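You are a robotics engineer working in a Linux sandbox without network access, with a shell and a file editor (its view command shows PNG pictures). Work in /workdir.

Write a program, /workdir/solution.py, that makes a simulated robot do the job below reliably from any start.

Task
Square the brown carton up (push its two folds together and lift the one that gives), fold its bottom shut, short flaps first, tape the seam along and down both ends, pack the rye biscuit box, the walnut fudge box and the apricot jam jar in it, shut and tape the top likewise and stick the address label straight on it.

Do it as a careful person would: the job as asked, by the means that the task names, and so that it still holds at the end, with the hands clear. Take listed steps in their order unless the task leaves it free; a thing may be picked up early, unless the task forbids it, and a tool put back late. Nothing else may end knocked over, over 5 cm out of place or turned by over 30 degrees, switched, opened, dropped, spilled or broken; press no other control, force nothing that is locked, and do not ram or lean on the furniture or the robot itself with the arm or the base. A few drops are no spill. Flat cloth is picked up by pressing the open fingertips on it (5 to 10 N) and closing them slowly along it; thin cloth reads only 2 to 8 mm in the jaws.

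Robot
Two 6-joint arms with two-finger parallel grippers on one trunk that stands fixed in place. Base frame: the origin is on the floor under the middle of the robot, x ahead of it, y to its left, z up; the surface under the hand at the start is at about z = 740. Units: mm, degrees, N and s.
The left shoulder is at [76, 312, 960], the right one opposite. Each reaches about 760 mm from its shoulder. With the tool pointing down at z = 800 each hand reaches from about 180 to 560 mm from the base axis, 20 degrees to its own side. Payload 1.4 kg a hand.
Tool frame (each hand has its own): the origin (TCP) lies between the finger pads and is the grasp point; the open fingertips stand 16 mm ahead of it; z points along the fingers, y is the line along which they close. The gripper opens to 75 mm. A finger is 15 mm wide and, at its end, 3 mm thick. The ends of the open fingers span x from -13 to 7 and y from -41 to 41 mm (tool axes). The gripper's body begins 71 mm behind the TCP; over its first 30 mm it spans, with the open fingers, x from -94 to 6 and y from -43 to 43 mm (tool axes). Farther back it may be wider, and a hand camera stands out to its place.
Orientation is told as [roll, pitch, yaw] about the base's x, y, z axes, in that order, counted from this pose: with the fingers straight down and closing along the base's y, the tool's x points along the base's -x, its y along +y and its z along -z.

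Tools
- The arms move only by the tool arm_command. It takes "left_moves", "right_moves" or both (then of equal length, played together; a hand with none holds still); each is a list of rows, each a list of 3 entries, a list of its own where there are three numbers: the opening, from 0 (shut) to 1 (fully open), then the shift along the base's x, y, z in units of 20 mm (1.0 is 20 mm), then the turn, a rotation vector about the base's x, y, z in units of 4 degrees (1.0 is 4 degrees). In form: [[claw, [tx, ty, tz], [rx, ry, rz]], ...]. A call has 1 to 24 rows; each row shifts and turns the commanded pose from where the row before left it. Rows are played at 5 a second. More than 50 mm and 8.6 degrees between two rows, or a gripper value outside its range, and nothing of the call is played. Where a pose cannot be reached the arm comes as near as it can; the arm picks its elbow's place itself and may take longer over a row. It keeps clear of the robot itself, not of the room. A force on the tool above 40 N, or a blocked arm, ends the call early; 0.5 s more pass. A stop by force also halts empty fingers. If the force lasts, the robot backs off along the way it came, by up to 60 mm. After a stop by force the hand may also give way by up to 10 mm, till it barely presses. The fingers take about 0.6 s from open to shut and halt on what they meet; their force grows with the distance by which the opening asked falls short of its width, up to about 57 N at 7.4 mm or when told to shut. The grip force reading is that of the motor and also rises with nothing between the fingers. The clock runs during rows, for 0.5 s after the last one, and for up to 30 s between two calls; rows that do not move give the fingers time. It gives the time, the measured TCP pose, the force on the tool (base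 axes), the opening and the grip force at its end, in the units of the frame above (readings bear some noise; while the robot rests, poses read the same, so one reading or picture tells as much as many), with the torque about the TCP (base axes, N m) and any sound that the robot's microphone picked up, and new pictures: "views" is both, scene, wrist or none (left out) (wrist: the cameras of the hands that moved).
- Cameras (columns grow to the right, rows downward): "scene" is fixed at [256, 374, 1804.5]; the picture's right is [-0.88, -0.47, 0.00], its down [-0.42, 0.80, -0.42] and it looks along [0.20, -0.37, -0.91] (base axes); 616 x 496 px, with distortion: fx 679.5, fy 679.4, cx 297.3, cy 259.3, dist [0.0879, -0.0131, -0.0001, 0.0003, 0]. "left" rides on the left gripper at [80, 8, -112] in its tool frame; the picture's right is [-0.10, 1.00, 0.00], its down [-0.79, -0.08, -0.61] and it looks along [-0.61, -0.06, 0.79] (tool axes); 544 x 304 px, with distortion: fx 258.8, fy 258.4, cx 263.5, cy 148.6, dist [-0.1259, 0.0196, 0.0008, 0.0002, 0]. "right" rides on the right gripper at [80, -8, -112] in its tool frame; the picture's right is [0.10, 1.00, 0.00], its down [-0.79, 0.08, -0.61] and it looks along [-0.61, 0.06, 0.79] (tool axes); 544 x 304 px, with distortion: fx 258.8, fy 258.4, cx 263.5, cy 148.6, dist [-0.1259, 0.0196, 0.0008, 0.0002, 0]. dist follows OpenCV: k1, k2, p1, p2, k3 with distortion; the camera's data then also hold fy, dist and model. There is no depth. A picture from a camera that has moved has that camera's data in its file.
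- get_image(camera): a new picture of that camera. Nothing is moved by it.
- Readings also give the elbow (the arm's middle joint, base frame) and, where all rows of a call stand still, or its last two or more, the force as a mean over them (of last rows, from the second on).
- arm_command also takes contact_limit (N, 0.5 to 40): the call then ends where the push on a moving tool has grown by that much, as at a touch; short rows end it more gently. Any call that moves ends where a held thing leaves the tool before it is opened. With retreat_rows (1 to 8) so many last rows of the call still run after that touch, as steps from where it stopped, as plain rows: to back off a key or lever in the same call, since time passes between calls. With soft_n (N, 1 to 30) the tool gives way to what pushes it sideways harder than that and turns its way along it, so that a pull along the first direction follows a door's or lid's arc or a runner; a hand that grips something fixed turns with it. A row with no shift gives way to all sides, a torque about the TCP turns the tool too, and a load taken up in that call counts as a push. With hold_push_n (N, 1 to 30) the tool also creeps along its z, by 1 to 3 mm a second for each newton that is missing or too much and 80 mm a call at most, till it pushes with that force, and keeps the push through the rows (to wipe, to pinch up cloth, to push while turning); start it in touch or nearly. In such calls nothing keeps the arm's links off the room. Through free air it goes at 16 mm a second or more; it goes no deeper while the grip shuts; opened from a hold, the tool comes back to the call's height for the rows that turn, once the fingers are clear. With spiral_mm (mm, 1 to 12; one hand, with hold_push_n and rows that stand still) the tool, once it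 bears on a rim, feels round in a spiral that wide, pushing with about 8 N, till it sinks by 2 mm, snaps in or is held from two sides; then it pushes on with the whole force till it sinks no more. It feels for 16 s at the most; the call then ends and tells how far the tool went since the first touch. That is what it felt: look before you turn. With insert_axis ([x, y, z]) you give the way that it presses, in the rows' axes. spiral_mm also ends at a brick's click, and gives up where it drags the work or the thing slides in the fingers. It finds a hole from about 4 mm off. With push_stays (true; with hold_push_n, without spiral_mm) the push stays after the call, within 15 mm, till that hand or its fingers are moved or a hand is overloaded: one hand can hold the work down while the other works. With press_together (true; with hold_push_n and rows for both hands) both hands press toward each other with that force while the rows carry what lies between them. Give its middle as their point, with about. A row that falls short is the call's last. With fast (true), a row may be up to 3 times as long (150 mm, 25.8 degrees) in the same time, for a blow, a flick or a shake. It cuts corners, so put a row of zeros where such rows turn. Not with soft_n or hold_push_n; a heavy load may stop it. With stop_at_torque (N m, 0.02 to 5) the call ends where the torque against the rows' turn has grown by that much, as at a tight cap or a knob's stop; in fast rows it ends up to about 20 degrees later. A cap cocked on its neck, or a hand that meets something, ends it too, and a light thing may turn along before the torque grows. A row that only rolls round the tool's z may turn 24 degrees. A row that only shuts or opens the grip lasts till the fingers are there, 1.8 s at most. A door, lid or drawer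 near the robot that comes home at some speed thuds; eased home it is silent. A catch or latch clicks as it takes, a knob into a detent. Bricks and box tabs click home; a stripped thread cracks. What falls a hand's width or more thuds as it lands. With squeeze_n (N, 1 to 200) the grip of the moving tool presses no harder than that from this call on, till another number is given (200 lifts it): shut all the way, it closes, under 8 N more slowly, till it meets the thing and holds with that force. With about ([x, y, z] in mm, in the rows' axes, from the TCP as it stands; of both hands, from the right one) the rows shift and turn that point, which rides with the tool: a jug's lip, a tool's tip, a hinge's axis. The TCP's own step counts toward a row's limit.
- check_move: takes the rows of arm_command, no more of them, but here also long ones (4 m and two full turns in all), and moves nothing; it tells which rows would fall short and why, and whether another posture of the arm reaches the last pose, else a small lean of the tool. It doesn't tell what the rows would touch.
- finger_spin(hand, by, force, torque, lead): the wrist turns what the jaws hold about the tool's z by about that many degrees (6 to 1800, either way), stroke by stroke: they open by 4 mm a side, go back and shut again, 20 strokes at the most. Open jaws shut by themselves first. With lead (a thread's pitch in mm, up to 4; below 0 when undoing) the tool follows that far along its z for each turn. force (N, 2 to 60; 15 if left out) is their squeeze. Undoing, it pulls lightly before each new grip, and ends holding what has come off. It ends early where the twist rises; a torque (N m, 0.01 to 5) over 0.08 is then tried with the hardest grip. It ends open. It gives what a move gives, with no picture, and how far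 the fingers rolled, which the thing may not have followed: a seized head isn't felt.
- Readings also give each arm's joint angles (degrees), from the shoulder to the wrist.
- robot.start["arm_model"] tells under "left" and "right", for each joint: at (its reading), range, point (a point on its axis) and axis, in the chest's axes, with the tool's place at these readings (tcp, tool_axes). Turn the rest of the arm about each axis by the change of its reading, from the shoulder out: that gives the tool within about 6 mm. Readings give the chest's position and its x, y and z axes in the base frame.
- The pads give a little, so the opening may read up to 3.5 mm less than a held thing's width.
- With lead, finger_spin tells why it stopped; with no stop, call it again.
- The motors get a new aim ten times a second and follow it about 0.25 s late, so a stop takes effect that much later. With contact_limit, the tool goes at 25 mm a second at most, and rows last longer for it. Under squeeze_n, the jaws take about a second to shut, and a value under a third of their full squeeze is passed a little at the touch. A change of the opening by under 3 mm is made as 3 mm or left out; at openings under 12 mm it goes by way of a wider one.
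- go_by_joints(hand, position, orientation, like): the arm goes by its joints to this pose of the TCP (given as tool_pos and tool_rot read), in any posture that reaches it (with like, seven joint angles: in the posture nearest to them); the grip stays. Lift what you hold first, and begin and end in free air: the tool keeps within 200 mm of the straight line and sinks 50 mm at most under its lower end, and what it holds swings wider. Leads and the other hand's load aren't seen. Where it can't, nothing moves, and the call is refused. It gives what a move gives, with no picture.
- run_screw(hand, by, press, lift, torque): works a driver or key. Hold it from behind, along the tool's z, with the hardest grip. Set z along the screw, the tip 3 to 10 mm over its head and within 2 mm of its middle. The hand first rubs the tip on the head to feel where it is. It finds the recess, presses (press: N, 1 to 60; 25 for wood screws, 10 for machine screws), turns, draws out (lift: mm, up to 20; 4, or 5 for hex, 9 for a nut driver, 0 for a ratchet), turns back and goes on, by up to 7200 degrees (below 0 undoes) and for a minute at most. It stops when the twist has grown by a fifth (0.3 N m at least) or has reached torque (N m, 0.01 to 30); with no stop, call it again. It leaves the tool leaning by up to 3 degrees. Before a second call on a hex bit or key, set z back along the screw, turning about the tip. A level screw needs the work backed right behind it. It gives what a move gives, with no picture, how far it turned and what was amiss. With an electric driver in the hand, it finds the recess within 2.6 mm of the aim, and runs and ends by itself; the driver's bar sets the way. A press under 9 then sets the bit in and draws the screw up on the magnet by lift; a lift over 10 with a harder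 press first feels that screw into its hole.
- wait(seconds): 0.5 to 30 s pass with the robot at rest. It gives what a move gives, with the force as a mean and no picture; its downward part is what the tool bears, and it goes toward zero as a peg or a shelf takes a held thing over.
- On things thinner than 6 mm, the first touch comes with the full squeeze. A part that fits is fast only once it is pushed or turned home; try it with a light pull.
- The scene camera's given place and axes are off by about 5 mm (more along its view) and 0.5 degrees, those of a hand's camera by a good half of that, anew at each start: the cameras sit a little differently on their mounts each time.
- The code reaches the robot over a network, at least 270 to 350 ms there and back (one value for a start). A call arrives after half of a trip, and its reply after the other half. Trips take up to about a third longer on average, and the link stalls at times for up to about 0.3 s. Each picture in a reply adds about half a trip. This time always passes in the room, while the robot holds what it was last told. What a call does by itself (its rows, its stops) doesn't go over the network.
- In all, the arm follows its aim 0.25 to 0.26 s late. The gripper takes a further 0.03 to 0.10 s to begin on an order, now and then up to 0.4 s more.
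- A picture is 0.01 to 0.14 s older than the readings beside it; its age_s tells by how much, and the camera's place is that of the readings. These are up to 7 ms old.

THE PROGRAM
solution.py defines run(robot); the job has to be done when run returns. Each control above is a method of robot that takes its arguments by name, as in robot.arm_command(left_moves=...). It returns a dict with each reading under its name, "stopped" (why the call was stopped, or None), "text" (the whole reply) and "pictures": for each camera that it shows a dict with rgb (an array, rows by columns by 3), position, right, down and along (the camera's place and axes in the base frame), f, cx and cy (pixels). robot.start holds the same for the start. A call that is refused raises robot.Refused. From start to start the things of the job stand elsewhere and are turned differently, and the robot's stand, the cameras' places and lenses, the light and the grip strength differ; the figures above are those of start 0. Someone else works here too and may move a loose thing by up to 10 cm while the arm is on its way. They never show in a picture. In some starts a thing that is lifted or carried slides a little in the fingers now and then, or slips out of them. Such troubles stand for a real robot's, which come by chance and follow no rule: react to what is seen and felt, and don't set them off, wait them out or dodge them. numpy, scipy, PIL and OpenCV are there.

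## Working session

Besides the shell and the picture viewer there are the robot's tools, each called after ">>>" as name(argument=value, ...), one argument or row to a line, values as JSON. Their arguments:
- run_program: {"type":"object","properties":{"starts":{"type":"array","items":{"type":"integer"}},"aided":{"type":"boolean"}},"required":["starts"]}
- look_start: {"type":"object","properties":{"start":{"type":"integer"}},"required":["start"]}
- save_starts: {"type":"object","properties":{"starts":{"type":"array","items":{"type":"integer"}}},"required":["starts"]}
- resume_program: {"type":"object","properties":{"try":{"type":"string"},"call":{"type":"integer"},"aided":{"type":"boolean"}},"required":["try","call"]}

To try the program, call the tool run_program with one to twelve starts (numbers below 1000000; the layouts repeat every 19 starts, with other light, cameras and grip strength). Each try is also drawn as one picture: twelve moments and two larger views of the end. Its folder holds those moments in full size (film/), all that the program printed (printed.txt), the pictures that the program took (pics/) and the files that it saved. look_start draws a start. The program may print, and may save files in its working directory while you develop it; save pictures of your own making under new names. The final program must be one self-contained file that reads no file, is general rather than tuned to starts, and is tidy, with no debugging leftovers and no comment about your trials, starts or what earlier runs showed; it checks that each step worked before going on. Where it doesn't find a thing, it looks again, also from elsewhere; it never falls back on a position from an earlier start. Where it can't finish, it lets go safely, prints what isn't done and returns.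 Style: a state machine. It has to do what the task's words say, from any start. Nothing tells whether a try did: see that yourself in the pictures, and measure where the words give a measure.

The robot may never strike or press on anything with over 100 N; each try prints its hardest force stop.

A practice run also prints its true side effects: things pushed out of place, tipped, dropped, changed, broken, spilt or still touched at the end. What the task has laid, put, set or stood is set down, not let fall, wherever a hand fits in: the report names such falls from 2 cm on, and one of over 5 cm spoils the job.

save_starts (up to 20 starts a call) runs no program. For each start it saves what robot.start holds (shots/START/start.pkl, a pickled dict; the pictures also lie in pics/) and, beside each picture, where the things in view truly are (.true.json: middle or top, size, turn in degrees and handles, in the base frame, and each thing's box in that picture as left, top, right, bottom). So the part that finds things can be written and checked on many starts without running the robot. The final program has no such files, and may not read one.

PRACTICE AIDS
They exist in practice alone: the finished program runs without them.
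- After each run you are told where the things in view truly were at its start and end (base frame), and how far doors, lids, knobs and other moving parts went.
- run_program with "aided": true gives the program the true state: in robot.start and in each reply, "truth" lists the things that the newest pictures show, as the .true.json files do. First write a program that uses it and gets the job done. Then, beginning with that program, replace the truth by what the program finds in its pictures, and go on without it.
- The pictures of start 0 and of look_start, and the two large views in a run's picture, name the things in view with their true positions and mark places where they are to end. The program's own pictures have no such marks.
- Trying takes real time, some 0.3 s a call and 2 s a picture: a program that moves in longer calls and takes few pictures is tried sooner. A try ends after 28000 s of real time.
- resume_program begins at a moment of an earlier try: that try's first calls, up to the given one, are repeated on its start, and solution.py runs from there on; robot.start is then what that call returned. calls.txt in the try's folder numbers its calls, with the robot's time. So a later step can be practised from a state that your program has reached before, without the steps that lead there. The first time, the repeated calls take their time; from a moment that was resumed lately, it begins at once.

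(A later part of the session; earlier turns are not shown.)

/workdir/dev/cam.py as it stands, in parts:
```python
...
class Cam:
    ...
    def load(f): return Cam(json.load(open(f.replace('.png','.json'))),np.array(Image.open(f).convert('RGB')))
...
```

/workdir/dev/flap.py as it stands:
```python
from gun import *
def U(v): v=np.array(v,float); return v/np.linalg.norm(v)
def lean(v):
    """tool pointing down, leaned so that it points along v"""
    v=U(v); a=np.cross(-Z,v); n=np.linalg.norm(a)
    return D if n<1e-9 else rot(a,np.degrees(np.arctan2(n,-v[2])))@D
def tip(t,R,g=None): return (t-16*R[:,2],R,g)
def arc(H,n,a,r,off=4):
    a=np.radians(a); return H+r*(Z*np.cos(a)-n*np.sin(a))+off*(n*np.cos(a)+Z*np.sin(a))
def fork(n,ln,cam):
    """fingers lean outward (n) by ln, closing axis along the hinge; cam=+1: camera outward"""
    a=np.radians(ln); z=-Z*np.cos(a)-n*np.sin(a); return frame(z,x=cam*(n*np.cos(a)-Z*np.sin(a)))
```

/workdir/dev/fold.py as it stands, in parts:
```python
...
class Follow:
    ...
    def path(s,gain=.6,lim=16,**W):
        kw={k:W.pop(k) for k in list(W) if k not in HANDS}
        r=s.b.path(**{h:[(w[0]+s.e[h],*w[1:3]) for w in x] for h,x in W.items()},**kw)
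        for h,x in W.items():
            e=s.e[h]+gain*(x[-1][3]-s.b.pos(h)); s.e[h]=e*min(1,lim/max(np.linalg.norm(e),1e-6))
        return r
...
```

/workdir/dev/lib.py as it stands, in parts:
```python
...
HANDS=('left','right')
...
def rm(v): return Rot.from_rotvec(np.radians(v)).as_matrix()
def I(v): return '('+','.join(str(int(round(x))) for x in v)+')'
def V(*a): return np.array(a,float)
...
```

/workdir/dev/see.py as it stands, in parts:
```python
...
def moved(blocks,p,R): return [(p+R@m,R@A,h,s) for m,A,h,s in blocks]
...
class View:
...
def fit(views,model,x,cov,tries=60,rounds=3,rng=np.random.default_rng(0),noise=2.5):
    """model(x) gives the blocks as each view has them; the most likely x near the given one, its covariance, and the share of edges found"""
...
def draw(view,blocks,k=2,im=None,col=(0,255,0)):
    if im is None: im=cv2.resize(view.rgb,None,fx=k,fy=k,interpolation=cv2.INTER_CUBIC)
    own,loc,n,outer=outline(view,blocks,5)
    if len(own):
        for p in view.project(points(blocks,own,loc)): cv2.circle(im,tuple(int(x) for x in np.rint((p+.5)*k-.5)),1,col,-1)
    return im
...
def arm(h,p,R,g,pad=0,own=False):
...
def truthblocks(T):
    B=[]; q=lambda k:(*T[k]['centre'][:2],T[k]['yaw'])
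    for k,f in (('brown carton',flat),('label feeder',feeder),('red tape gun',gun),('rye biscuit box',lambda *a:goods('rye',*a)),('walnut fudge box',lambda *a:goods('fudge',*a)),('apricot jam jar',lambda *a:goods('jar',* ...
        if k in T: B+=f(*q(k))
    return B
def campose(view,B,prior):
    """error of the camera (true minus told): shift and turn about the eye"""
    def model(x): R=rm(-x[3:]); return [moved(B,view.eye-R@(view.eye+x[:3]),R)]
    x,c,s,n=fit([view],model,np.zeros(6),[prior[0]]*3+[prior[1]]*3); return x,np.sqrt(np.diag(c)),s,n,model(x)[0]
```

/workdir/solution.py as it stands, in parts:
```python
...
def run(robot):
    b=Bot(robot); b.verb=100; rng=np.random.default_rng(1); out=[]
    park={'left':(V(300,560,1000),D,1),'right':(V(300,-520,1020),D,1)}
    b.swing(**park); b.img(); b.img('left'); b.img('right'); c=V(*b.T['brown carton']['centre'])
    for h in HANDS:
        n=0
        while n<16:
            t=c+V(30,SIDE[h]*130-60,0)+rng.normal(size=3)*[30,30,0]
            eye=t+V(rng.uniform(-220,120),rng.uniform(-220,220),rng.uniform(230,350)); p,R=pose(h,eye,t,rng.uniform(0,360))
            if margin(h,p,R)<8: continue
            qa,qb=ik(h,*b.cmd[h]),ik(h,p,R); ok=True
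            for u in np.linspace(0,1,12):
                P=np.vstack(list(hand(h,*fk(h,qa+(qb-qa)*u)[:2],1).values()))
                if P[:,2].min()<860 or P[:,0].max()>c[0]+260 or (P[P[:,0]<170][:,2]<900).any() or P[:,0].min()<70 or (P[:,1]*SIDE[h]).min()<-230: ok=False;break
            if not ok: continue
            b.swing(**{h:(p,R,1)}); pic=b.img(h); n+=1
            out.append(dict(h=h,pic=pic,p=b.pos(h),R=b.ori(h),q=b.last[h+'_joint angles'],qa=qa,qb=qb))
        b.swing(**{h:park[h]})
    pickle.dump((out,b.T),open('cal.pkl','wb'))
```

>>> run_program(
  starts=[7,2],
  aided=true,
)

```text
start 7: the program ran to its end; ended at 0 s after 0 calls; force stops 0; side effects: none; picture: runs/085_start7/film.png
truly, at the start (base frame, mm): brown carton middle [359.0, 25.0, 742.0], turned -90.0 degrees; rye biscuit box middle [400.0, 240.0, 760.0], turned -90.0 degrees; brown carton inside top [312.0, 25.0, 818.0], turned -90.0 degrees; walnut fudge box middle [305.0, 212.0, 758.0], turned -80.0 degrees; apricot jam jar middle [495.0, 230.0, 765.0], turned -90.0 degrees; address label middle [485.0, -320.0, 815.0], turned -90.0 degrees; brown carton back wall middle [359.0, -125.0, 751.0], turned to 178.0 degrees (shut 90.0, open 0.0); brown carton back bottom flap middle [268.0, -125.0, 751.0], turned to 0.0 degrees (shut 90.0, open 0.0); brown carton back top flap middle [451.0, -125.0, 751.0], turned to 0.0 degrees (shut 90.0, open 0.0); brown carton front bottom flap middle [268.0, 25.0, 742.0], turned to 0.0 degrees (shut 90.0, open 0.0); brown carton left wall middle [359.0, 50.0, 748.0], turned to 2.0 degrees (shut 90.0, open 0.0); brown carton left bottom flap middle [272.0, 50.0, 748.0], turned to 0.0 degrees (shut 90.0, open 0.0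); brown carton left top flap middle [447.0, 50.0, 748.0], turned to 0.0 degrees (shut 90.0, open 0.0); brown carton front top flap middle [451.0, 25.0, 742.0], turned to 0.0 degrees (shut 90.0, open 0.0); label feeder middle [515.0, -320.0, 777.0], turned -90.0 degrees; red tape gun middle [386.0, -455.0, 769.0], turned 0.0 degrees
truly, at the end (base frame, mm): brown carton middle [359.0, 25.0, 742.0], turned -90.0 degrees; rye biscuit box middle [400.0, 240.0, 760.0], turned -90.0 degrees; brown carton inside top [312.0, 25.0, 818.0], turned -90.0 degrees; walnut fudge box middle [305.0, 212.0, 758.0], turned -80.0 degrees; apricot jam jar middle [495.0, 230.0, 765.0], turned -90.0 degrees; address label middle [485.0, -320.0, 815.0], turned -90.0 degrees; brown carton back wall middle [359.0, -125.0, 751.0], turned to 178.0 degrees (shut 90.0, open 0.0); brown carton back bottom flap middle [268.0, -125.0, 751.0], turned to 0.0 degrees (shut 90.0, open 0.0); brown carton back top flap middle [451.0, -125.0, 751.0], turned to 0.0 degrees (shut 90.0, open 0.0); brown carton front bottom flap middle [268.0, 25.0, 742.0], turned to 0.0 degrees (shut 90.0, open 0.0); brown carton left wall middle [359.0, 50.0, 748.0], turned to 2.0 degrees (shut 90.0, open 0.0); brown carton left bottom flap middle [272.0, 50.0, 748.0], turned to 0.0 degrees (shut 90.0, open 0.0); brown carton left top flap middle [447.0, 50.0, 748.0], turned to 0.0 degrees (shut 90.0, open 0.0); brown carton front top flap middle [451.0, 25.0, 742.0], turned to 0.0 degrees (shut 90.0, open 0.0); label feeder middle [515.0, -320.0, 777.0], turned -90.0 degrees; red tape gun middle [386.0, -455.0, 769.0], turned 0.0 degrees
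truly, parts that move: brown carton back wall turns from 90 (shut) to 0 (open) degrees: 178 at the start, 178 to 178 on the way, 178 at the end; brown carton back bottom flap turns from 90 (shut) to 0 (open) degrees: 0 at the start, 0 to 0 on the way, 0 at the end; brown carton back top flap turns from 90 (shut) to 0 (open) degrees: 0 at the start, 0 to 0 on the way, 0 at the end; brown carton front bottom flap turns from 90 (shut) to 0 (open) degrees: 0 at the start, 0 to 0 on the way, 0 at the end; brown carton left wall turns from 90 (shut) to 0 (open) degrees: 2 at the start, 2 to 2 on the way, 2 at the end; brown carton left bottom flap turns from 90 (shut) to 0 (open) degrees: 0 at the start, 0 to 0 on the way, 0 at the end; brown carton left top flap turns from 90 (shut) to 0 (open) degrees: 0 at the start, 0 to 0 on the way, 0 at the end; brown carton front top flap turns from 90 (shut) to 0 (open) degrees: 0 at the start, 0 to 0 on the way, 0 at the end
swing LIMIT right [-37.8  20.5  71.1  88.4  90.  -37.8]

start 2: the program ran to its end; ended at 0 s after 0 calls; force stops 0; side effects: none; picture: runs/085_start2/film.png
truly, at the start (base frame, mm): brown carton middle [382.0, 147.0, 742.0], turned -86.0 degrees; rye biscuit box middle [450.0, 390.0, 760.0], turned -90.0 degrees; brown carton inside top [335.0, 144.0, 818.0], turned -86.0 degrees; walnut fudge box middle [356.0, 426.0, 758.0], turned 100.0 degrees; apricot jam jar middle [545.0, 380.0, 765.0], turned -90.0 degrees; address label middle [535.0, -170.0, 815.0], turned -90.0 degrees; brown carton back bottom flap middle [301.0, -8.0, 751.0], turned to 0.0 degrees (shut 90.0, open 0.0); brown carton back wall middle [392.0, -2.0, 751.0], turned to 178.0 degrees (shut 90.0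, open 0.0); brown carton front bottom flap middle [291.0, 141.0, 742.0], turned to 0.0 degrees (shut 90.0, open 0.0); brown carton left bottom flap middle [293.0, 167.0, 748.0], turned to 0.0 degrees (shut 90.0, open 0.0); brown carton left wall middle [380.0, 172.0, 748.0], turned to 2.0 degrees (shut 90.0, open 0.0); brown carton back top flap middle [483.0, 4.0, 751.0], turned to 0.0 degrees (shut 90.0, open 0.0); brown carton left top flap middle [468.0, 178.0, 748.0], turned to 0.0 degrees (shut 90.0, open 0.0); brown carton front top flap middle [473.0, 153.0, 742.0], turned to 0.0 degrees (shut 90.0, open 0.0); label feeder middle [565.0, -170.0, 777.0], turned -90.0 degrees; red tape gun middle [436.0, -305.0, 769.0], turned 0.0 degrees
truly, at the end (base frame, mm): brown carton middle [382.0, 147.0, 742.0], turned -86.0 degrees; rye biscuit box middle [450.0, 390.0, 760.0], turned -90.0 degrees; brown carton inside top [335.0, 144.0, 818.0], turned -86.0 degrees; walnut fudge box middle [356.0, 426.0, 758.0], turned 100.0 degrees; apricot jam jar middle [545.0, 380.0, 765.0], turned -90.0 degrees; address label middle [535.0, -170.0, 815.0], turned -90.0 degrees; brown carton back bottom flap middle [301.0, -8.0, 751.0], turned to 0.0 degrees (shut 90.0, open 0.0); brown carton back wall middle [392.0, -2.0, 751.0], turned to 178.0 degrees (shut 90.0, open 0.0); brown carton front bottom flap middle [291.0, 141.0, 742.0], turned to 0.0 degrees (shut 90.0, open 0.0); brown carton left bottom flap middle [293.0, 167.0, 748.0], turned to 0.0 degrees (shut 90.0, open 0.0); brown carton left wall middle [380.0, 172.0, 748.0], turned to 2.0 degrees (shut 90.0, open 0.0); brown carton back top flap middle [483.0, 4.0, 751.0], turned to 0.0 degrees (shut 90.0, open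 0.0); brown carton left top flap middle [468.0, 178.0, 748.0], turned to 0.0 degrees (shut 90.0, open 0.0); brown carton front top flap middle [473.0, 153.0, 742.0], turned to 0.0 degrees (shut 90.0, open 0.0); label feeder middle [565.0, -170.0, 777.0], turned -90.0 degrees; red tape gun middle [436.0, -305.0, 769.0], turned 0.0 degrees
truly, parts that move: brown carton back bottom flap turns from 90 (shut) to 0 (open) degrees: 0 at the start, 0 to 0 on the way, 0 at the end; brown carton back wall turns from 90 (shut) to 0 (open) degrees: 178 at the start, 178 to 178 on the way, 178 at the end; brown carton front bottom flap turns from 90 (shut) to 0 (open) degrees: 0 at the start, 0 to 0 on the way, 0 at the end; brown carton left bottom flap turns from 90 (shut) to 0 (open) degrees: 0 at the start, 0 to 0 on the way, 0 at the end; brown carton left wall turns from 90 (shut) to 0 (open) degrees: 2 at the start, 2 to 2 on the way, 2 at the end; brown carton back top flap turns from 90 (shut) to 0 (open) degrees: 0 at the start, 0 to 0 on the way, 0 at the end; brown carton left top flap turns from 90 (shut) to 0 (open) degrees: 0 at the start, 0 to 0 on the way, 0 at the end; brown carton front top flap turns from 90 (shut) to 0 (open) degrees: 0 at the start, 0 to 0 on the way, 0 at the end
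swing LIMIT right [-37.8  20.5  71.1  88.4  90.  -37.8]
```

```bash
cd /workdir; sed -i 's/V(300,560,1000),D,1/V(330,540,960),D,1/; s/V(300,-520,1020),D,1/V(330,-540,960),D,1/' solution.py; cat >> solution.py <<'E'
    for h in HANDS: print(h,b.last[h+'_joint angles'])
E
```

```text
(no output)
```

>>> run_program(
  starts=[7,2],
  aided=true,
)

```text
start 7: the program ran to its end; ended at 132 s after 72 calls; force stops 0; side effects: none; picture: runs/086_start7/film.png
truly, at the start (base frame, mm): brown carton middle [359.0, 25.0, 742.0], turned -90.0 degrees; rye biscuit box middle [400.0, 240.0, 760.0], turned -90.0 degrees; brown carton inside top [312.0, 25.0, 818.0], turned -90.0 degrees; walnut fudge box middle [305.0, 212.0, 758.0], turned -80.0 degrees; apricot jam jar middle [495.0, 230.0, 765.0], turned -90.0 degrees; address label middle [485.0, -320.0, 815.0], turned -90.0 degrees; brown carton back wall middle [359.0, -125.0, 751.0], turned to 178.0 degrees (shut 90.0, open 0.0); brown carton back bottom flap middle [268.0, -125.0, 751.0], turned to 0.0 degrees (shut 90.0, open 0.0); brown carton back top flap middle [451.0, -125.0, 751.0], turned to 0.0 degrees (shut 90.0, open 0.0); brown carton front bottom flap middle [268.0, 25.0, 742.0], turned to 0.0 degrees (shut 90.0, open 0.0); brown carton left wall middle [359.0, 50.0, 748.0], turned to 2.0 degrees (shut 90.0, open 0.0); brown carton left bottom flap middle [272.0, 50.0, 748.0], turned to 0.0 degrees (shut 90.0, open 0.0); brown carton left top flap middle [447.0, 50.0, 748.0], turned to 0.0 degrees (shut 90.0, open 0.0); brown carton front top flap middle [451.0, 25.0, 742.0], turned to 0.0 degrees (shut 90.0, open 0.0); label feeder middle [515.0, -320.0, 777.0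], turned -90.0 degrees; red tape gun middle [386.0, -455.0, 769.0], turned 0.0 degrees
truly, at the end (base frame, mm): brown carton middle [359.0, 25.0, 742.0], turned -90.0 degrees; rye biscuit box middle [400.0, 240.0, 760.0], turned -90.0 degrees; brown carton inside top [312.0, 25.0, 818.0], turned -90.0 degrees; walnut fudge box middle [305.0, 212.0, 758.0], turned -80.0 degrees; apricot jam jar middle [495.0, 230.0, 765.0], turned -90.0 degrees; address label middle [485.0, -320.0, 815.0], turned -90.0 degrees; red tape gun middle [386.0, -455.0, 769.0], turned 0.0 degrees; label feeder middle [515.0, -320.0, 777.0], turned -90.0 degrees; brown carton right wall middle [360.0, -150.0, 744.0], turned to 2.0 degrees (shut 90.0, open 0.0); brown carton right bottom flap middle [272.0, -150.0, 744.0], turned to -0.0 degrees (shut 90.0, open 0.0)
truly, parts that move: brown carton back wall turns from 90 (shut) to 0 (open) degrees: 178 at the start, 178 to 178 on the way, 178 at the end; brown carton back bottom flap turns from 90 (shut) to 0 (open) degrees: 0 at the start, 0 to 0 on the way, 0 at the end; brown carton back top flap turns from 90 (shut) to 0 (open) degrees: 0 at the start, 0 to 0 on the way, 0 at the end; brown carton front bottom flap turns from 90 (shut) to 0 (open) degrees: 0 at the start, 0 to 0 on the way, 0 at the end; brown carton left wall turns from 90 (shut) to 0 (open) degrees: 2 at the start, 2 to 2 on the way, 2 at the end; brown carton left bottom flap turns from 90 (shut) to 0 (open) degrees: 0 at the start, 0 to 0 on the way, 0 at the end; brown carton left top flap turns from 90 (shut) to 0 (open) degrees: 0 at the start, 0 to 0 on the way, 0 at the end; brown carton front top flap turns from 90 (shut) to 0 (open) degrees: 0 at the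 start, 0 to 0 on the way, 0 at the end
left [-37.5, 27.9, 0.0, 74.5, 77.5, 90.1, -37.9]
right [-37.3, 27.4, 0.0, 75.1, 77.4, 90.1, -37.6]

start 2: the program ran to its end; ended at 122 s after 72 calls; force stops 0; side effects: none; picture: runs/086_start2/film.png
truly, at the start (base frame, mm): brown carton middle [382.0, 147.0, 742.0], turned -86.0 degrees; rye biscuit box middle [450.0, 390.0, 760.0], turned -90.0 degrees; brown carton inside top [335.0, 144.0, 818.0], turned -86.0 degrees; walnut fudge box middle [356.0, 426.0, 758.0], turned 100.0 degrees; apricot jam jar middle [545.0, 380.0, 765.0], turned -90.0 degrees; address label middle [535.0, -170.0, 815.0], turned -90.0 degrees; brown carton back bottom flap middle [301.0, -8.0, 751.0], turned to 0.0 degrees (shut 90.0, open 0.0); brown carton back wall middle [392.0, -2.0, 751.0], turned to 178.0 degrees (shut 90.0, open 0.0); brown carton front bottom flap middle [291.0, 141.0, 742.0], turned to 0.0 degrees (shut 90.0, open 0.0); brown carton left bottom flap middle [293.0, 167.0, 748.0], turned to 0.0 degrees (shut 90.0, open 0.0); brown carton left wall middle [380.0, 172.0, 748.0], turned to 2.0 degrees (shut 90.0, open 0.0); brown carton back top flap middle [483.0, 4.0, 751.0], turned to 0.0 degrees (shut 90.0, open 0.0); brown carton left top flap middle [468.0, 178.0, 748.0], turned to 0.0 degrees (shut 90.0, open 0.0); brown carton front top flap middle [473.0, 153.0, 742.0], turned to 0.0 degrees (shut 90.0, open 0.0); label feeder middle [565.0, -170.0, 777.0], turned -90.0 degrees; red tape gun middle [436.0, -305.0, 769.0], turned 0.0 degrees
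truly, at the end (base frame, mm): brown carton middle [382.0, 147.0, 742.0], turned -86.0 degrees; rye biscuit box middle [450.0, 390.0, 760.0], turned -90.0 degrees; brown carton inside top [335.0, 144.0, 818.0], turned -86.0 degrees; walnut fudge box middle [356.0, 426.0, 758.0], turned 100.0 degrees; apricot jam jar middle [545.0, 380.0, 765.0], turned -90.0 degrees; address label middle [535.0, -170.0, 815.0], turned -90.0 degrees; red tape gun middle [436.0, -305.0, 769.0], turned 0.0 degrees; brown carton left wall middle [380.0, 172.0, 748.0], turned to 2.0 degrees (shut 90.0, open 0.0); brown carton left bottom flap middle [293.0, 167.0, 748.0], turned to 0.0 degrees (shut 90.0, open 0.0); brown carton left top flap middle [468.0, 178.0, 748.0], turned to 0.0 degrees (shut 90.0, open 0.0)
truly, parts that move: brown carton back bottom flap turns from 90 (shut) to 0 (open) degrees: 0 at the start, 0 to 0 on the way, 0 at the end; brown carton back wall turns from 90 (shut) to 0 (open) degrees: 178 at the start, 178 to 178 on the way, 178 at the end; brown carton front bottom flap turns from 90 (shut) to 0 (open) degrees: 0 at the start, 0 to 0 on the way, 0 at the end; brown carton left bottom flap turns from 90 (shut) to 0 (open) degrees: 0 at the start, 0 to 0 on the way, 0 at the end; brown carton left wall turns from 90 (shut) to 0 (open) degrees: 2 at the start, 2 to 2 on the way, 2 at the end; brown carton back top flap turns from 90 (shut) to 0 (open) degrees: 0 at the start, 0 to 0 on the way, 0 at the end; brown carton left top flap turns from 90 (shut) to 0 (open) degrees: 0 at the start, 0 to 0 on the way, 0 at the end; brown carton front top flap turns from 90 (shut) to 0 (open) degrees: 0 at the start, 0 to 0 on the way, 0 at the end
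left [-37.4, 27.7, 0.0, 74.6, 77.5, 89.8, -37.4]
right [-37.5, 27.5, 0.0, 75.1, 77.3, 89.7, -37.1]
```

```bash
cd /workdir; cat > dev/cal1.py <<'E'
from see import *
import sys
for run in sys.argv[1:]:
    out,T=pickle.load(open(f'/workdir/runs/{run}/cal.pkl','rb')); T.pop('label feeder',None); B=truthblocks(T); res=[]; ims=[]
    for o in out:
        v=View(o['pic']); v.hide=arm(o['h'],o['p'],o['R'],1,6,own=True)
        x,sd,s,n,M=campose(v,B,(7,2.5)); Rt=rm(x[3:]); tcp=v.eye+x[:3]+Rt@(o['p']-v.eye)-o['p']
        q=np.delete(o['q'],2); print(o['h'][0],I(q),'cam',x[:3],'rot(tool)',x[3:]@o['R'],'tcp',tcp,'sd',sd[[0,3]],'%.2f'%s,n); res.append((o['h'],q,o['p'],o['R'],v.eye,x,sd,s,n,o['qa'],o['qb']))
        ims.append(draw(v,M,1))
    pickle.dump(res,open(f'/workdir/runs/{run}/res.pkl','wb'))
    cv2.imwrite('/workdir/v/a.png',np.vstack([np.hstack(ims[i:i+3]) for i in (0,3,16,19)])[...,::-1])
E
cd dev; python3 cal1.py 086_start7
```

```text
l (21,24,96,68,70,61) cam [-0.1  8.2  1.4] rot(tool) [-1.5  0.6  5.1] tcp [1.1 3.5 1.3] sd [4.7 0.4] 0.67 101
l (63,18,106,73,130,-31) cam [5.7 1.4 0.7] rot(tool) [-0.2  0.3  5.4] tcp [-0.4  5.2 -1.4] sd [4.4 0.9] 0.53 173
l (51,34,81,73,98,81) cam [-2.5  6.1  2.9] rot(tool) [-3.1 -0.7  5.5] tcp [-1.2  4.8  3.2] sd [3.7 0.5] 0.40 137
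l (5,30,99,65,40,85) cam [ 1.7 -1.1  1.8] rot(tool) [-1.1 -0.1  2.3] tcp [ 2.9 -1.4  1.7] sd [5.9 0.9] 0.76 67
l (52,24,94,73,96,82) cam [ 1.9  3.2 -5.7] rot(tool) [-3.4 -1.1  4.3] tcp [ 3.2  4.1 -4.3] sd [2.4 0.5] 0.33 187
l (20,44,65,76,86,-72) cam [ 8.3 -8.2  3.5] rot(tool) [0.4 0.6 4.5] tcp [ 1.1 -5.8  3.4] sd [2.4 0.5] 0.52 206
l (32,22,96,55,77,69) cam [-1.3  2.7  9.8] rot(tool) [-3.8  0.   4.5] tcp [-2.4  3.2  9.2] sd [4.3 0.5] 0.60 110
l (-2,10,124,52,48,16) cam [ 1.2  5.2 -5. ] rot(tool) [0.8 0.7 3.4] tcp [ 1.6 -0.4 -1.2] sd [2.8 0.3] 0.32 250
l (8,24,98,70,50,83) cam [1.2 1.4 3.2] rot(tool) [-1.6  0.2  3.9] tcp [ 3.3 -0.1  3.2] sd [5.7 0.8] 0.73 96
l (27,19,88,74,96,-81) cam [ 4.2 -3.5 -2.5] rot(tool) [ 0.5 -1.   5.1] tcp [-3.8 -1.9 -1. ] sd [3.9 0.7] 0.49 179
l (0,25,109,50,42,107) cam [ 1.6 -0.1 -0.7] rot(tool) [-2.2  0.   3.2] tcp [ 2.1 -0.6 -0.6] sd [4.9 0.9] 0.49 84
l (30,21,107,46,75,100) cam [-0.  2.  0.] rot(tool) [-3.7 -1.4  4.6] tcp [0.4 4.6 0.9] sd [5.5 0.9] 0.55 64
l (2,7,136,27,37,84) cam [ 4.3 -1.  -0.7] rot(tool) [-1.9  0.1  2.6] tcp [ 4.2 -1.7 -0.5] sd [5.3 0.9] 0.69 65
l (14,8,126,40,58,89) cam [0.7 1.9 0.8] rot(tool) [-2.5 -0.1  3.8] tcp [1.2 1.5 0.8] sd [5.1 0.8] 0.73 100
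l (-2,11,126,48,41,70) cam [3.5 0.1 1.9] rot(tool) [-1.5  0.5  3.2] tcp [ 4.7 -1.8  2.6] sd [5.  0.8] 0.56 100
l (22,21,85,78,93,-51) cam [ 4.6 -5.3 -0.8] rot(tool) [-0.   0.2  4.7] tcp [-2.1 -5.9 -0.9] sd [4.  0.7] 0.43 199
r (33,17,98,61,112,-92) cam [-0.3 -1.   2.3] rot(tool) [-0.8  1.2  0.2] tcp [ 0.2 -4.   1.7] sd [5.4 0.4] 0.87 61
r (27,35,79,77,115,-55) cam [ 0.8 -0.9 -0.1] rot(tool) [ 1.   0.7 -0.3] tcp [ 2.2 -2.7 -0.3] sd [6.2 1.1] 0.77 57
r (14,14,96,71,98,-51) cam [-0.1 -0.9 -0.3] rot(tool) [ 0.8  1.  -0.2] tcp [ 0.1 -3.3 -1.5] sd [6.3 0.9] 0.41 110
r (56,23,109,61,141,-40) cam [ 1.8 -0.4  0.5] rot(tool) [ 1.5  1.  -0.2] tcp [ 5.  -1.8  2.1] sd [6.  0.7] 0.89 36
r (57,27,111,54,138,-82) cam [-0.3  1.1  8.2] rot(tool) [0.2 1.7 0.2] tcp [ 3.1 -0.8  9.1] sd [3.9 0.3] 0.62 119
r (66,19,121,56,152,-65) cam [-2.8  5.4  2.4] rot(tool) [ 0.8  2.6 -0.1] tcp [2.3 3.2 5.4] sd [3.4 0.3] 0.67 122
r (20,7,111,60,104,-42) cam [ 0.6 -0.4 -0.4] rot(tool) [ 0.9  0.9 -0.2] tcp [ 1.2 -3.1 -1.2] sd [5.9 1. ] 0.41 119
r (47,26,112,44,133,-103) cam [-1.9  0.1  7.6] rot(tool) [-0.6  1.5 -0. ] tcp [ 0.4 -2.7  8.3] sd [3.5 0.3] 0.67 107
r (28,19,96,55,110,-108) cam [-2.8 -2.4  2.2] rot(tool) [-0.9  1.1  0.2] tcp [-2.1 -5.3  1.6] sd [4.  0.3] 0.64 123
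r (35,18,107,59,113,-31) cam [ 1.6 -0.7 -0.5] rot(tool) [ 2.1  0.1 -1. ] tcp [ 3.9 -2.   0.1] sd [6.  1.1] 0.75 61
r (10,30,87,73,86,-88) cam [ 2.  -4.1  0.3] rot(tool) [-0.4  0.8 -0.2] tcp [ 1.1 -5.8 -0.7] sd [5.3 0.9] 0.33 106
r (14,36,82,77,68,98) cam [-1.8 -2.9 -5.4] rot(tool) [-0.6 -1.7  0.3] tcp [-0.3 -6.7 -4.5] sd [5.7 1. ] 0.91 32
r (-11,43,79,75,41,92) cam [-3.2 -3.3 -4.1] rot(tool) [ 0.5 -0.7 -0.5] tcp [-3.9 -4.8 -4.4] sd [5.  0.8] 0.44 79
r (-3,18,111,66,73,4) cam [ 3.1 -6.4 -1.9] rot(tool) [ 0.7  0.2 -0.4] tcp [ 2.5 -6.9 -2.3] sd [2.2 0.2] 0.46 274
r (36,24,98,76,111,19) cam [5.2 0.6 5.5] rot(tool) [ 1.7 -0.5 -0.3] tcp [ 7.1 -1.3  7. ] sd [3.7 0.2] 0.78 125
r (29,27,97,63,110,-46) cam [ 0.8 -0.9 -0.2] rot(tool) [ 1.1  0.7 -0.2] tcp [ 2.4 -2.8 -0.5] sd [6.3 1.1] 0.47 59
```

View /workdir/v/a.png

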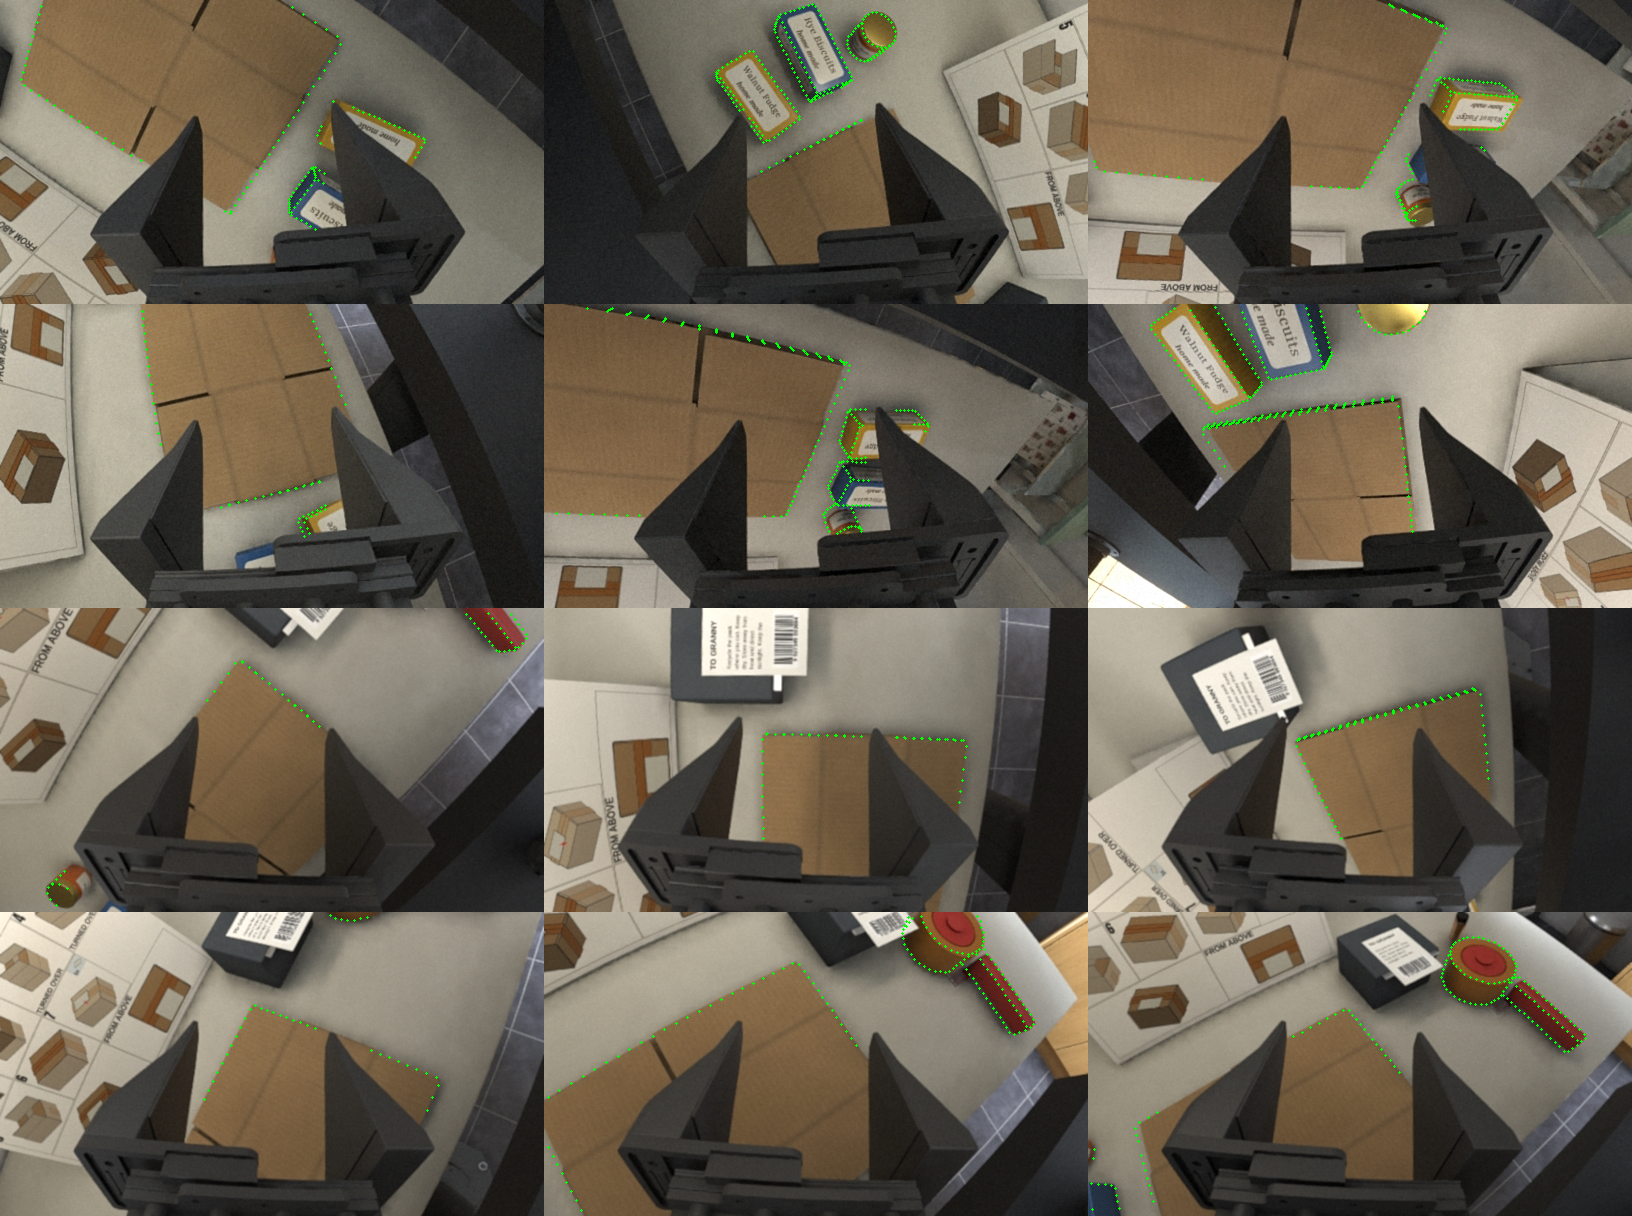

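```bash
cd /workdir/dev; cat > cal2.py <<'E'
from see import *
import sys,os
def gather(run):
    f=f'/workdir/runs/{run}/res2.pkl'
    if os.path.exists(f): return pickle.load(open(f,'rb'))
    out,T=pickle.load(open(f'/workdir/runs/{run}/cal.pkl','rb')); T.pop('label feeder',None); B=truthblocks(T); res=[]
    for o in out:
        v=View(o['pic']); v.hide=arm(o['h'],o['p'],o['R'],1,6,own=True)
        def model(x): R=rm(-x[3:]); return [moved(B,v.eye-R@(v.eye+x[:3]),R)]
        P=np.diag([15.**2]*3+[3.**2]*3); x,c,s,n=fit([v],model,np.zeros(6),P,noise=1.5); A=np.linalg.inv(c); In=A-np.linalg.inv(P)
        res.append(dict(h=o['h'],q=np.delete(o['q'],2),p=o['p'],R=o['R'],eye=v.eye,In=In,b=A@x,x=x,qa=o['qa'],qb=o['qb'],s=s))
    pickle.dump(res,open(f,'wb')); return res
def design(o):
    p,R,J=fk(o['h'],o['q']); A=np.vstack([(J[:3]+np.cross(J[3:].T,o['eye']-p).T)*np.pi/180,J[3:]])
    M=np.zeros((6,6)); M[:3,:3]=R; M[3:,3:]=R
    com=p+R@V(-35,0,-110); tau=np.array([J[3:,j]@np.cross(com-p,-Z*9)+J[:3,j]@(-Z*9) for j in range(6)])/1000
    return A,M,tau
if __name__=='__main__':
  for run in sys.argv[1:]:
    res=gather(run)
    for h in HANDS:
        O=[o for o in res if o['h']==h]
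        for name in ('none','off','off+tau','off+sign','off+dir'):
            Ds=[]
            for o in O:
                A,M,tau=design(o); X_=[A*3,M*[2,2,2,.25,.25,.25]]
                if 'tau' in name: X_.append(A*tau*2)
                if 'sign' in name: X_.append(A*np.tanh(tau/.03)*1.5)
                if 'dir' in name: X_.append(A*np.sign(o['qb']-o['qa'])*1.5)
                Ds.append(np.hstack(X_)*(name!='none'))
            H=sum(D_.T@o['In']@D_ for D_,o in zip(Ds,O))+np.eye(Ds[0].shape[1]); u=np.linalg.solve(H,sum(D_.T@o['b'] for D_,o in zip(Ds,O)))
            chi=[(lambda r:r@np.linalg.pinv(o['In']+np.eye(6)*1e-4)@r)(o['b']-o['In']@D_@u) for D_,o in zip(Ds,O)]
            print(run,h,name,'chi',I(chi),'off',u[:6]*3,'mount',u[6:12]*[2,2,2,.25,.25,.25],u[12:]*(2 if 'tau' in name else 1.5))
E
python3 cal2.py 086_start7 086_start2
```

```text
086_start7 left none chi (1560,1623,3447,219,3384,974,3831,2081,428,1886,351,1948,241,678,617,1632) off [0. 0. 0. 0. 0. 0.] mount [0. 0. 0. 0. 0. 0.] []
086_start7 left off chi (82,28,92,60,216,144,435,395,127,13,48,99,72,16,42,46) off [-0.9 -0.6 -0.7  2.3 -1.2 -6. ] mount [-6.6 -2.2  6.8 -0.8 -0.3  0.1] []
086_start7 left off+tau chi (36,31,98,16,103,85,313,303,18,21,22,44,17,72,42,47) off [-1.2  2.4  0.9  5.  -1.4 -6.3] mount [-6.  -1.4  8.8 -0.6 -0.3  0.1] [ 0.  -0.4 -2.2  3.9  0.1 -6.3]
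086_start7 left off+sign chi (60,8,98,19,167,105,180,445,48,18,34,54,23,80,31,38) off [-0.9 -0.6 -0.9  3.  -1.1 -6.2] mount [-6.7 -1.8  8.1 -0.7  0.1  0.1] [ 0.  -0.1 -0.2  0.4  0.3 -0.8]
086_start7 left off+dir chi (168,16,75,119,144,94,289,158,21,7,56,67,25,56,35,48) off [-1.  -0.1 -1.4  2.9 -1.2 -6.5] mount [-5.2 -1.1  7.5 -0.6 -0.5  0.1] [-0.1 -0.1  0.1 -0.2  0.  -0.4]
086_start7 right none chi (804,287,635,529,1846,1819,596,2107,1596,521,817,279,337,1462,2593,249) off [0. 0. 0. 0. 0. 0.] mount [0. 0. 0. 0. 0. 0.] []
086_start7 right off chi (58,28,15,22,32,87,37,58,71,39,85,14,89,179,83,16) off [ 0.3 -0.3 -0.8  1.2  2.1  0.2] mount [-1.8 -0.6  3.9 -0.5 -0.2  0. ] []
086_start7 right off+tau chi (37,13,8,37,16,57,12,11,36,30,69,23,42,61,62,10) off [ 0.3 -0.1 -0.7 -1.6  2.   0.2] mount [-1.7 -0.6 -3.9 -0.4 -0.4  0. ] [ 0.  -0.1  1.1 -1.8 -3.4  0.9]
086_start7 right off+sign chi (64,16,12,28,35,89,30,20,80,35,39,25,54,118,54,14) off [ 0.5 -0.4  0.1  0.3  2.1  0.4] mount [-2.5 -0.4  0.7 -0.4 -0.1  0. ] [ 0.  -0.1  0.  -0.  -0.4 -0.2]
086_start7 right off+dir chi (39,22,10,14,16,99,16,61,75,38,88,10,54,150,85,26) off [ 0.3 -0.5 -0.7  1.1  2.1  0. ] mount [-3.1 -0.5  3.5 -0.5  0.   0. ] [-0.  -0.1 -0.1 -0.1 -0.1 -0.3]
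086_start2 left none chi (502,152,357,236,427,141,682,186,133,267,122,160,139,220,172,361) off [0. 0. 0. 0. 0. 0.] mount [0. 0. 0. 0. 0. 0.] []
086_start2 left off chi (34,33,57,27,121,50,124,107,23,98,50,27,61,56,40,32) off [-0.3 -0.4 -0.5  1.2  0.1  0.6] mount [-2.9  1.4  5.5 -0.1 -0.1 -0. ] []
086_start2 left off+tau chi (29,19,43,33,59,49,83,67,3,23,42,15,41,69,25,22) off [-0.4  0.3  0.9  2.6 -0.   0.8] mount [-2.2  0.8  6.7 -0.2  0.1 -0. ] [ 0.  -0.1 -1.3  3.2  0.6 -1.3]
086_start2 left off+sign chi (23,40,69,35,99,55,92,82,4,35,45,31,52,66,35,21) off [-0.3 -0.3 -0.6  1.5  0.1  0.7] mount [-3.   1.3  5.4 -0.1  0.2 -0. ] [ 0.  -0.1 -0.1  0.3  0.2 -0.1]
086_start2 left off+dir chi (86,12,51,14,33,59,63,59,39,46,59,18,42,43,39,30) off [-0.2 -0.  -0.9  1.4  0.2  0.8] mount [-2.7  1.2  5.1 -0.1 -0.  -0. ] [-0.1  0.2  0.3  0.  -0.  -0. ]
086_start2 right none chi (2353,7000,378,7261,2880,3244,1507,822,2291,1007,2256,2940,660,635,724,1837) off [0. 0. 0. 0. 0. 0.] mount [0. 0. 0. 0. 0. 0.] []
086_start2 right off chi (146,97,20,112,62,124,43,22,51,11,15,141,1010,30,20,110) off [-1.9  0.1  0.1  1.1 -1.4  3.8] mount [-7.5  5.  -1.2  1.5  1.  -0.1] []
086_start2 right off+tau chi (128,102,10,133,75,77,11,7,59,12,11,128,1048,29,14,72) off [-1.8  0.8 -1.2  0.4 -1.3  3.9] mount [-6.5  5.4 -3.2  1.6  0.8 -0.2] [ 0.  -0.1  0.8 -1.  -1.1  1.8]
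086_start2 right off+sign chi (152,77,18,109,64,118,41,18,51,13,19,145,1025,25,20,108) off [-1.9  0.1  0.   1.1 -1.5  3.8] mount [-7.4  5.  -0.9  1.5  1.1 -0.1] [ 0.   0.   0.   0.1  0.1 -0.1]
086_start2 right off+dir chi (131,174,22,87,78,100,20,47,66,34,15,99,859,27,30,51) off [-1.9  0.2  0.5  0.6 -1.4  3.7] mount [-6.9  4.8 -2.4  1.4  1.  -0.1] [ 0.2  0.   0.1  0.1  0.3 -0.3]
```

```bash
cd /workdir; python3 - <<'E'
import json,glob
for f in sorted(glob.glob('shots/7/pics/*.true.json')):
    d=json.load(open(f)); print(f,[k for k in d if k!='things'])
    for t in d['things'][:30]:
        if 'scene' in f or 'right' in f: print('  ',t)
E
python3 - <<'E'
import pickle
d=pickle.load(open('/workdir/shots/7/start.pkl','rb')); print(d['arm_model']['left']); print([k for k in d])
E
```

```text
shots/7/pics/000_left.true.json ['time_s']
shots/7/pics/000_right.true.json ['time_s']
   {'name': 'brown carton', 'centre': [359.0, 25.0, 742.0], 'size': [200.0, 106.0, 4.0], 'yaw': -90.0, 'tilt': 0, 'foot_top_z': [740.0, 743.0]}
   {'name': 'rye biscuit box', 'centre': [400.0, 240.0, 760.0], 'size': [115.0, 55.0, 40.0], 'yaw': -90.0, 'tilt': 0, 'foot_top_z': [740.0, 780.0], 'box': [445, 103, 538, 156]}
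   {'name': 'brown carton inside', 'top': [312.0, 25.0, 818.0], 'size': [188.0, 138.0], 'yaw': -90.0}
   {'name': 'walnut fudge box', 'centre': [305.0, 212.0, 758.0], 'size': [105.0, 52.0, 36.0], 'yaw': -80.0, 'tilt': 0, 'foot_top_z': [740.0, 776.0], 'box': [460, 39, 552, 97]}
   {'name': 'apricot jam jar', 'centre': [495.0, 230.0, 765.0], 'size': [54.0, 54.0, 50.0], 'yaw': -90.0, 'tilt': 0, 'foot_top_z': [740.0, 790.0], 'box': [434, 156, 478, 199]}
   {'name': 'address label', 'centre': [485.0, -320.0, 815.0], 'size': [70.0, 105.0, 0.0], 'yaw': -90.0, 'tilt': 0, 'foot_top_z': [814.0, 816.0], 'box': [71, 126, 131, 186]}
   {'name': 'brown carton back wall', 'centre': [359.0, -125.0, 751.0], 'moves': 'turns', 'axis': [-1.0, 0.0, 0.0], 'pivot': [360.0, -225.0, 749.0], 'now': 178.0, 'shut_open': [90.0, 0.0], 'box': [170, 17, 346, 115]}
   {'name': 'brown carton back bottom flap', 'centre': [268.0, -125.0, 751.0], 'handles': [[238.0, -157.0, 751.0]], 'moves': 'turns', 'axis': [0.0, -1.0, 0.0], 'pivot': [306.0, -125.0, 751.0], 'now': 0.0, 'shut_open': [90.0, 0.0], 'box': [169, -30, 361, 37]}
   {'name': 'brown carton back top flap', 'centre': [451.0, -125.0, 751.0], 'handles': [[481.0, -125.0, 751.0]], 'moves': 'turns', 'axis': [0.0, 1.0, 0.0], 'pivot': [413.0, -125.0, 751.0], 'now': 0.0, 'shut_open': [90.0, 0.0], 'box': [182, 99, 320, 155]}
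   {'name': 'brown carton front bottom flap', 'centre': [268.0, 25.0, 742.0], 'handles': [[238.0, 57.0, 742.0]], 'moves': 'turns', 'axis': [0.0, 1.0, 0.0], 'pivot': [306.0, 25.0, 742.0], 'now': 0.0, 'shut_open': [90.0, 0.0], 'box': [338, -31, 482, 46]}
   {'name': 'brown carton left wall', 'centre': [359.0, 50.0, 748.0], 'moves': 'turns', 'axis': [-1.0, 0.0, 0.0], 'pivot': [359.0, -25.0, 749.0], 'now': 2.0, 'shut_open': [90.0, 0.0], 'box': [323, 38, 454, 122]}
   {'name': 'brown carton left bottom flap', 'centre': [272.0, 50.0, 748.0], 'handles': [[242.0, 26.0, 749.0]], 'moves': 'turns', 'axis': [0.0, -1.0, 0.03], 'pivot': [310.0, 50.0, 748.0], 'now': 0.0, 'shut_open': [90.0, 0.0], 'box': [341, -30, 483, 61]}
   {'name': 'brown carton left top flap', 'centre': [447.0, 50.0, 748.0], 'handles': [[477.0, 50.0, 748.0]], 'moves': 'turns', 'axis': [0.0, 1.0, -0.03], 'pivot': [409.0, 50.0, 748.0], 'now': 0.0, 'shut_open': [90.0, 0.0], 'box': [313, 111, 418, 161]}
   {'name': 'brown carton front top flap', 'centre': [451.0, 25.0, 742.0], 'handles': [[481.0, 25.0, 742.0]], 'moves': 'turns', 'axis': [0.0, -1.0, 0.0], 'pivot': [413.0, 25.0, 742.0], 'now': 0.0, 'shut_open': [90.0, 0.0], 'box': [310, 112, 396, 161]}
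   {'name': 'label feeder', 'centre': [515.0, -320.0, 777.0], 'size': [120.0, 118.0, 75.0], 'yaw': -90.0, 'tilt': 0, 'foot_top_z': [740.0, 815.0], 'box': [65, 116, 165, 199]}
   {'name': 'red tape gun', 'centre': [386.0, -455.0, 769.0], 'size': [307.0, 125.0, 58.0], 'yaw': 0.0, 'tilt': 0, 'foot_top_z': [740.0, 798.0], 'handles': [[292.0, -472.0, 769.0]], 'box': [-26, -22, 87, 167]}
shots/7/pics/000_scene.true.json ['time_s']
   {'name': 'brown carton', 'centre': [359.0, 25.0, 742.0], 'size': [200.0, 106.0, 4.0], 'yaw': -90.0, 'tilt': 0, 'foot_top_z': [740.0, 743.0]}
   {'name': 'rye biscuit box', 'centre': [400.0, 240.0, 760.0], 'size': [115.0, 55.0, 40.0], 'yaw': -90.0, 'tilt': 0, 'foot_top_z': [740.0, 780.0], 'box': [128, 260, 204, 307]}
   {'name': 'brown carton inside', 'top': [312.0, 25.0, 818.0], 'size': [188.0, 138.0], 'yaw': -90.0}
   {'name': 'walnut fudge box', 'centre': [305.0, 212.0, 758.0], 'size': [105.0, 52.0, 36.0], 'yaw': -80.0, 'tilt': 0, 'foot_top_z': [740.0, 776.0], 'box': [155, 306, 229, 363]}
   {'name': 'apricot jam jar', 'centre': [495.0, 230.0, 765.0], 'size': [54.0, 54.0, 50.0], 'yaw': -90.0, 'tilt': 0, 'foot_top_z': [740.0, 790.0]}
   {'name': 'address label', 'centre': [485.0, -320.0, 815.0], 'size': [70.0, 105.0, 0.0], 'yaw': -90.0, 'tilt': 0, 'foot_top_z': [814.0, 816.0], 'box': [458, 181, 469, 187]}
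   {'name': 'brown carton back wall', 'centre': [359.0, -125.0, 751.0], 'moves': 'turns', 'axis': [-1.0, 0.0, 0.0], 'pivot': [360.0, -225.0, 749.0], 'now': 178.0, 'shut_open': [90.0, 0.0], 'box': [313, 226, 432, 302]}
   {'name': 'brown carton back bottom flap', 'centre': [268.0, -125.0, 751.0], 'handles': [[238.0, -157.0, 751.0]], 'moves': 'turns', 'axis': [0.0, -1.0, 0.0], 'pivot': [306.0, -125.0, 751.0], 'now': 0.0, 'shut_open': [90.0, 0.0], 'box': [332, 277, 455, 344]}
   {'name': 'brown carton back top flap', 'centre': [451.0, -125.0, 751.0], 'handles': [[481.0, -125.0, 751.0]], 'moves': 'turns', 'axis': [0.0, 1.0, 0.0], 'pivot': [413.0, -125.0, 751.0], 'now': 0.0, 'shut_open': [90.0, 0.0], 'box': [305, 197, 387, 244]}
   {'name': 'brown carton front bottom flap', 'centre': [268.0, 25.0, 742.0], 'handles': [[238.0, 57.0, 742.0]], 'moves': 'turns', 'axis': [0.0, 1.0, 0.0], 'pivot': [306.0, 25.0, 742.0], 'now': 0.0, 'shut_open': [90.0, 0.0], 'box': [255, 302, 368, 366]}
   {'name': 'brown carton left wall', 'centre': [359.0, 50.0, 748.0], 'moves': 'turns', 'axis': [-1.0, 0.0, 0.0], 'pivot': [359.0, -25.0, 749.0], 'now': 2.0, 'shut_open': [90.0, 0.0], 'box': [232, 246, 328, 321]}
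   {'name': 'brown carton left bottom flap', 'centre': [272.0, 50.0, 748.0], 'handles': [[242.0, 26.0, 749.0]], 'moves': 'turns', 'axis': [0.0, -1.0, 0.03], 'pivot': [310.0, 50.0, 748.0], 'now': 0.0, 'shut_open': [90.0, 0.0], 'box': [245, 299, 339, 364]}
   {'name': 'brown carton left top flap', 'centre': [447.0, 50.0, 748.0], 'handles': [[477.0, 50.0, 748.0]], 'moves': 'turns', 'axis': [0.0, 1.0, -0.03], 'pivot': [409.0, 50.0, 748.0], 'now': 0.0, 'shut_open': [90.0, 0.0], 'box': [224, 208, 313, 267]}
   {'name': 'brown carton front top flap', 'centre': [451.0, 25.0, 742.0], 'handles': [[481.0, 25.0, 742.0]], 'moves': 'turns', 'axis': [0.0, -1.0, 0.0], 'pivot': [413.0, 25.0, 742.0], 'now': 0.0, 'shut_open': [90.0, 0.0], 'box': [224, 208, 315, 246]}
   {'name': 'label feeder', 'centre': [515.0, -320.0, 777.0], 'size': [120.0, 118.0, 75.0], 'yaw': -90.0, 'tilt': 0, 'foot_top_z': [740.0, 815.0], 'box': [436, 174, 459, 188]}
   {'name': 'red tape gun', 'centre': [386.0, -455.0, 769.0], 'size': [307.0, 125.0, 58.0], 'yaw': 0.0, 'tilt': 0, 'foot_top_z': [740.0, 798.0], 'handles': [[292.0, -472.0, 769.0]], 'box': [536, 110, 599, 278]}
{'at': [16.72, 14.3, 0.0, 93.73, 71.73, 89.71, 16.42], 'range': [[-148.0, 173.0], [-88.0, 118.0], [0.0, 0.0], [2.0, 175.0], [-88.0, 88.0], [2.0, 178.0], [-118.0, 118.0]], 'point': [[60.0, 300.0, -40.9], [79.1, 294.2, 0.0], [79.1, 294.2, 0.0], [141.6, 275.5, 255.8], [382.5, 203.1, 237.0], [420.6, 191.7, 163.2], [382.9, 202.8, 127.7]], 'axis': [[0.0, 0.0, -1.0], [0.2877, 0.9577, 0.0], [0.0, 0.0, 0.0], [0.2877, 0.9577, 0.0], [0.2877, 0.9577, 0.0], [0.9577, -0.2877, 0.0043], [-0.0026, 0.0061, 1.0]], 'slides': [False, False, False, False, False, False, False], 'tcp': [339.2, 202.3, -3.4], 'tool_axes': [[-1.0, 0.0052, -0.0026], [0.0053, 1.0, -0.0061], [0.0026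, -0.0061, -1.0]]}
['stopped', 'text', 'time_s', 'left_tool_pos', 'left_tool_rot', 'left_ft_force', 'left_wrist_torque', 'left_finger_gap', 'left_grip_force', 'left_joint angles', 'left_elbow', 'right_tool_pos', 'right_tool_rot', 'right_ft_force', 'right_wrist_torque', 'right_finger_gap', 'right_grip_force', 'right_joint angles', 'right_elbow', 'chest position', 'chest axes', 'pictures', 'arm_model']
```

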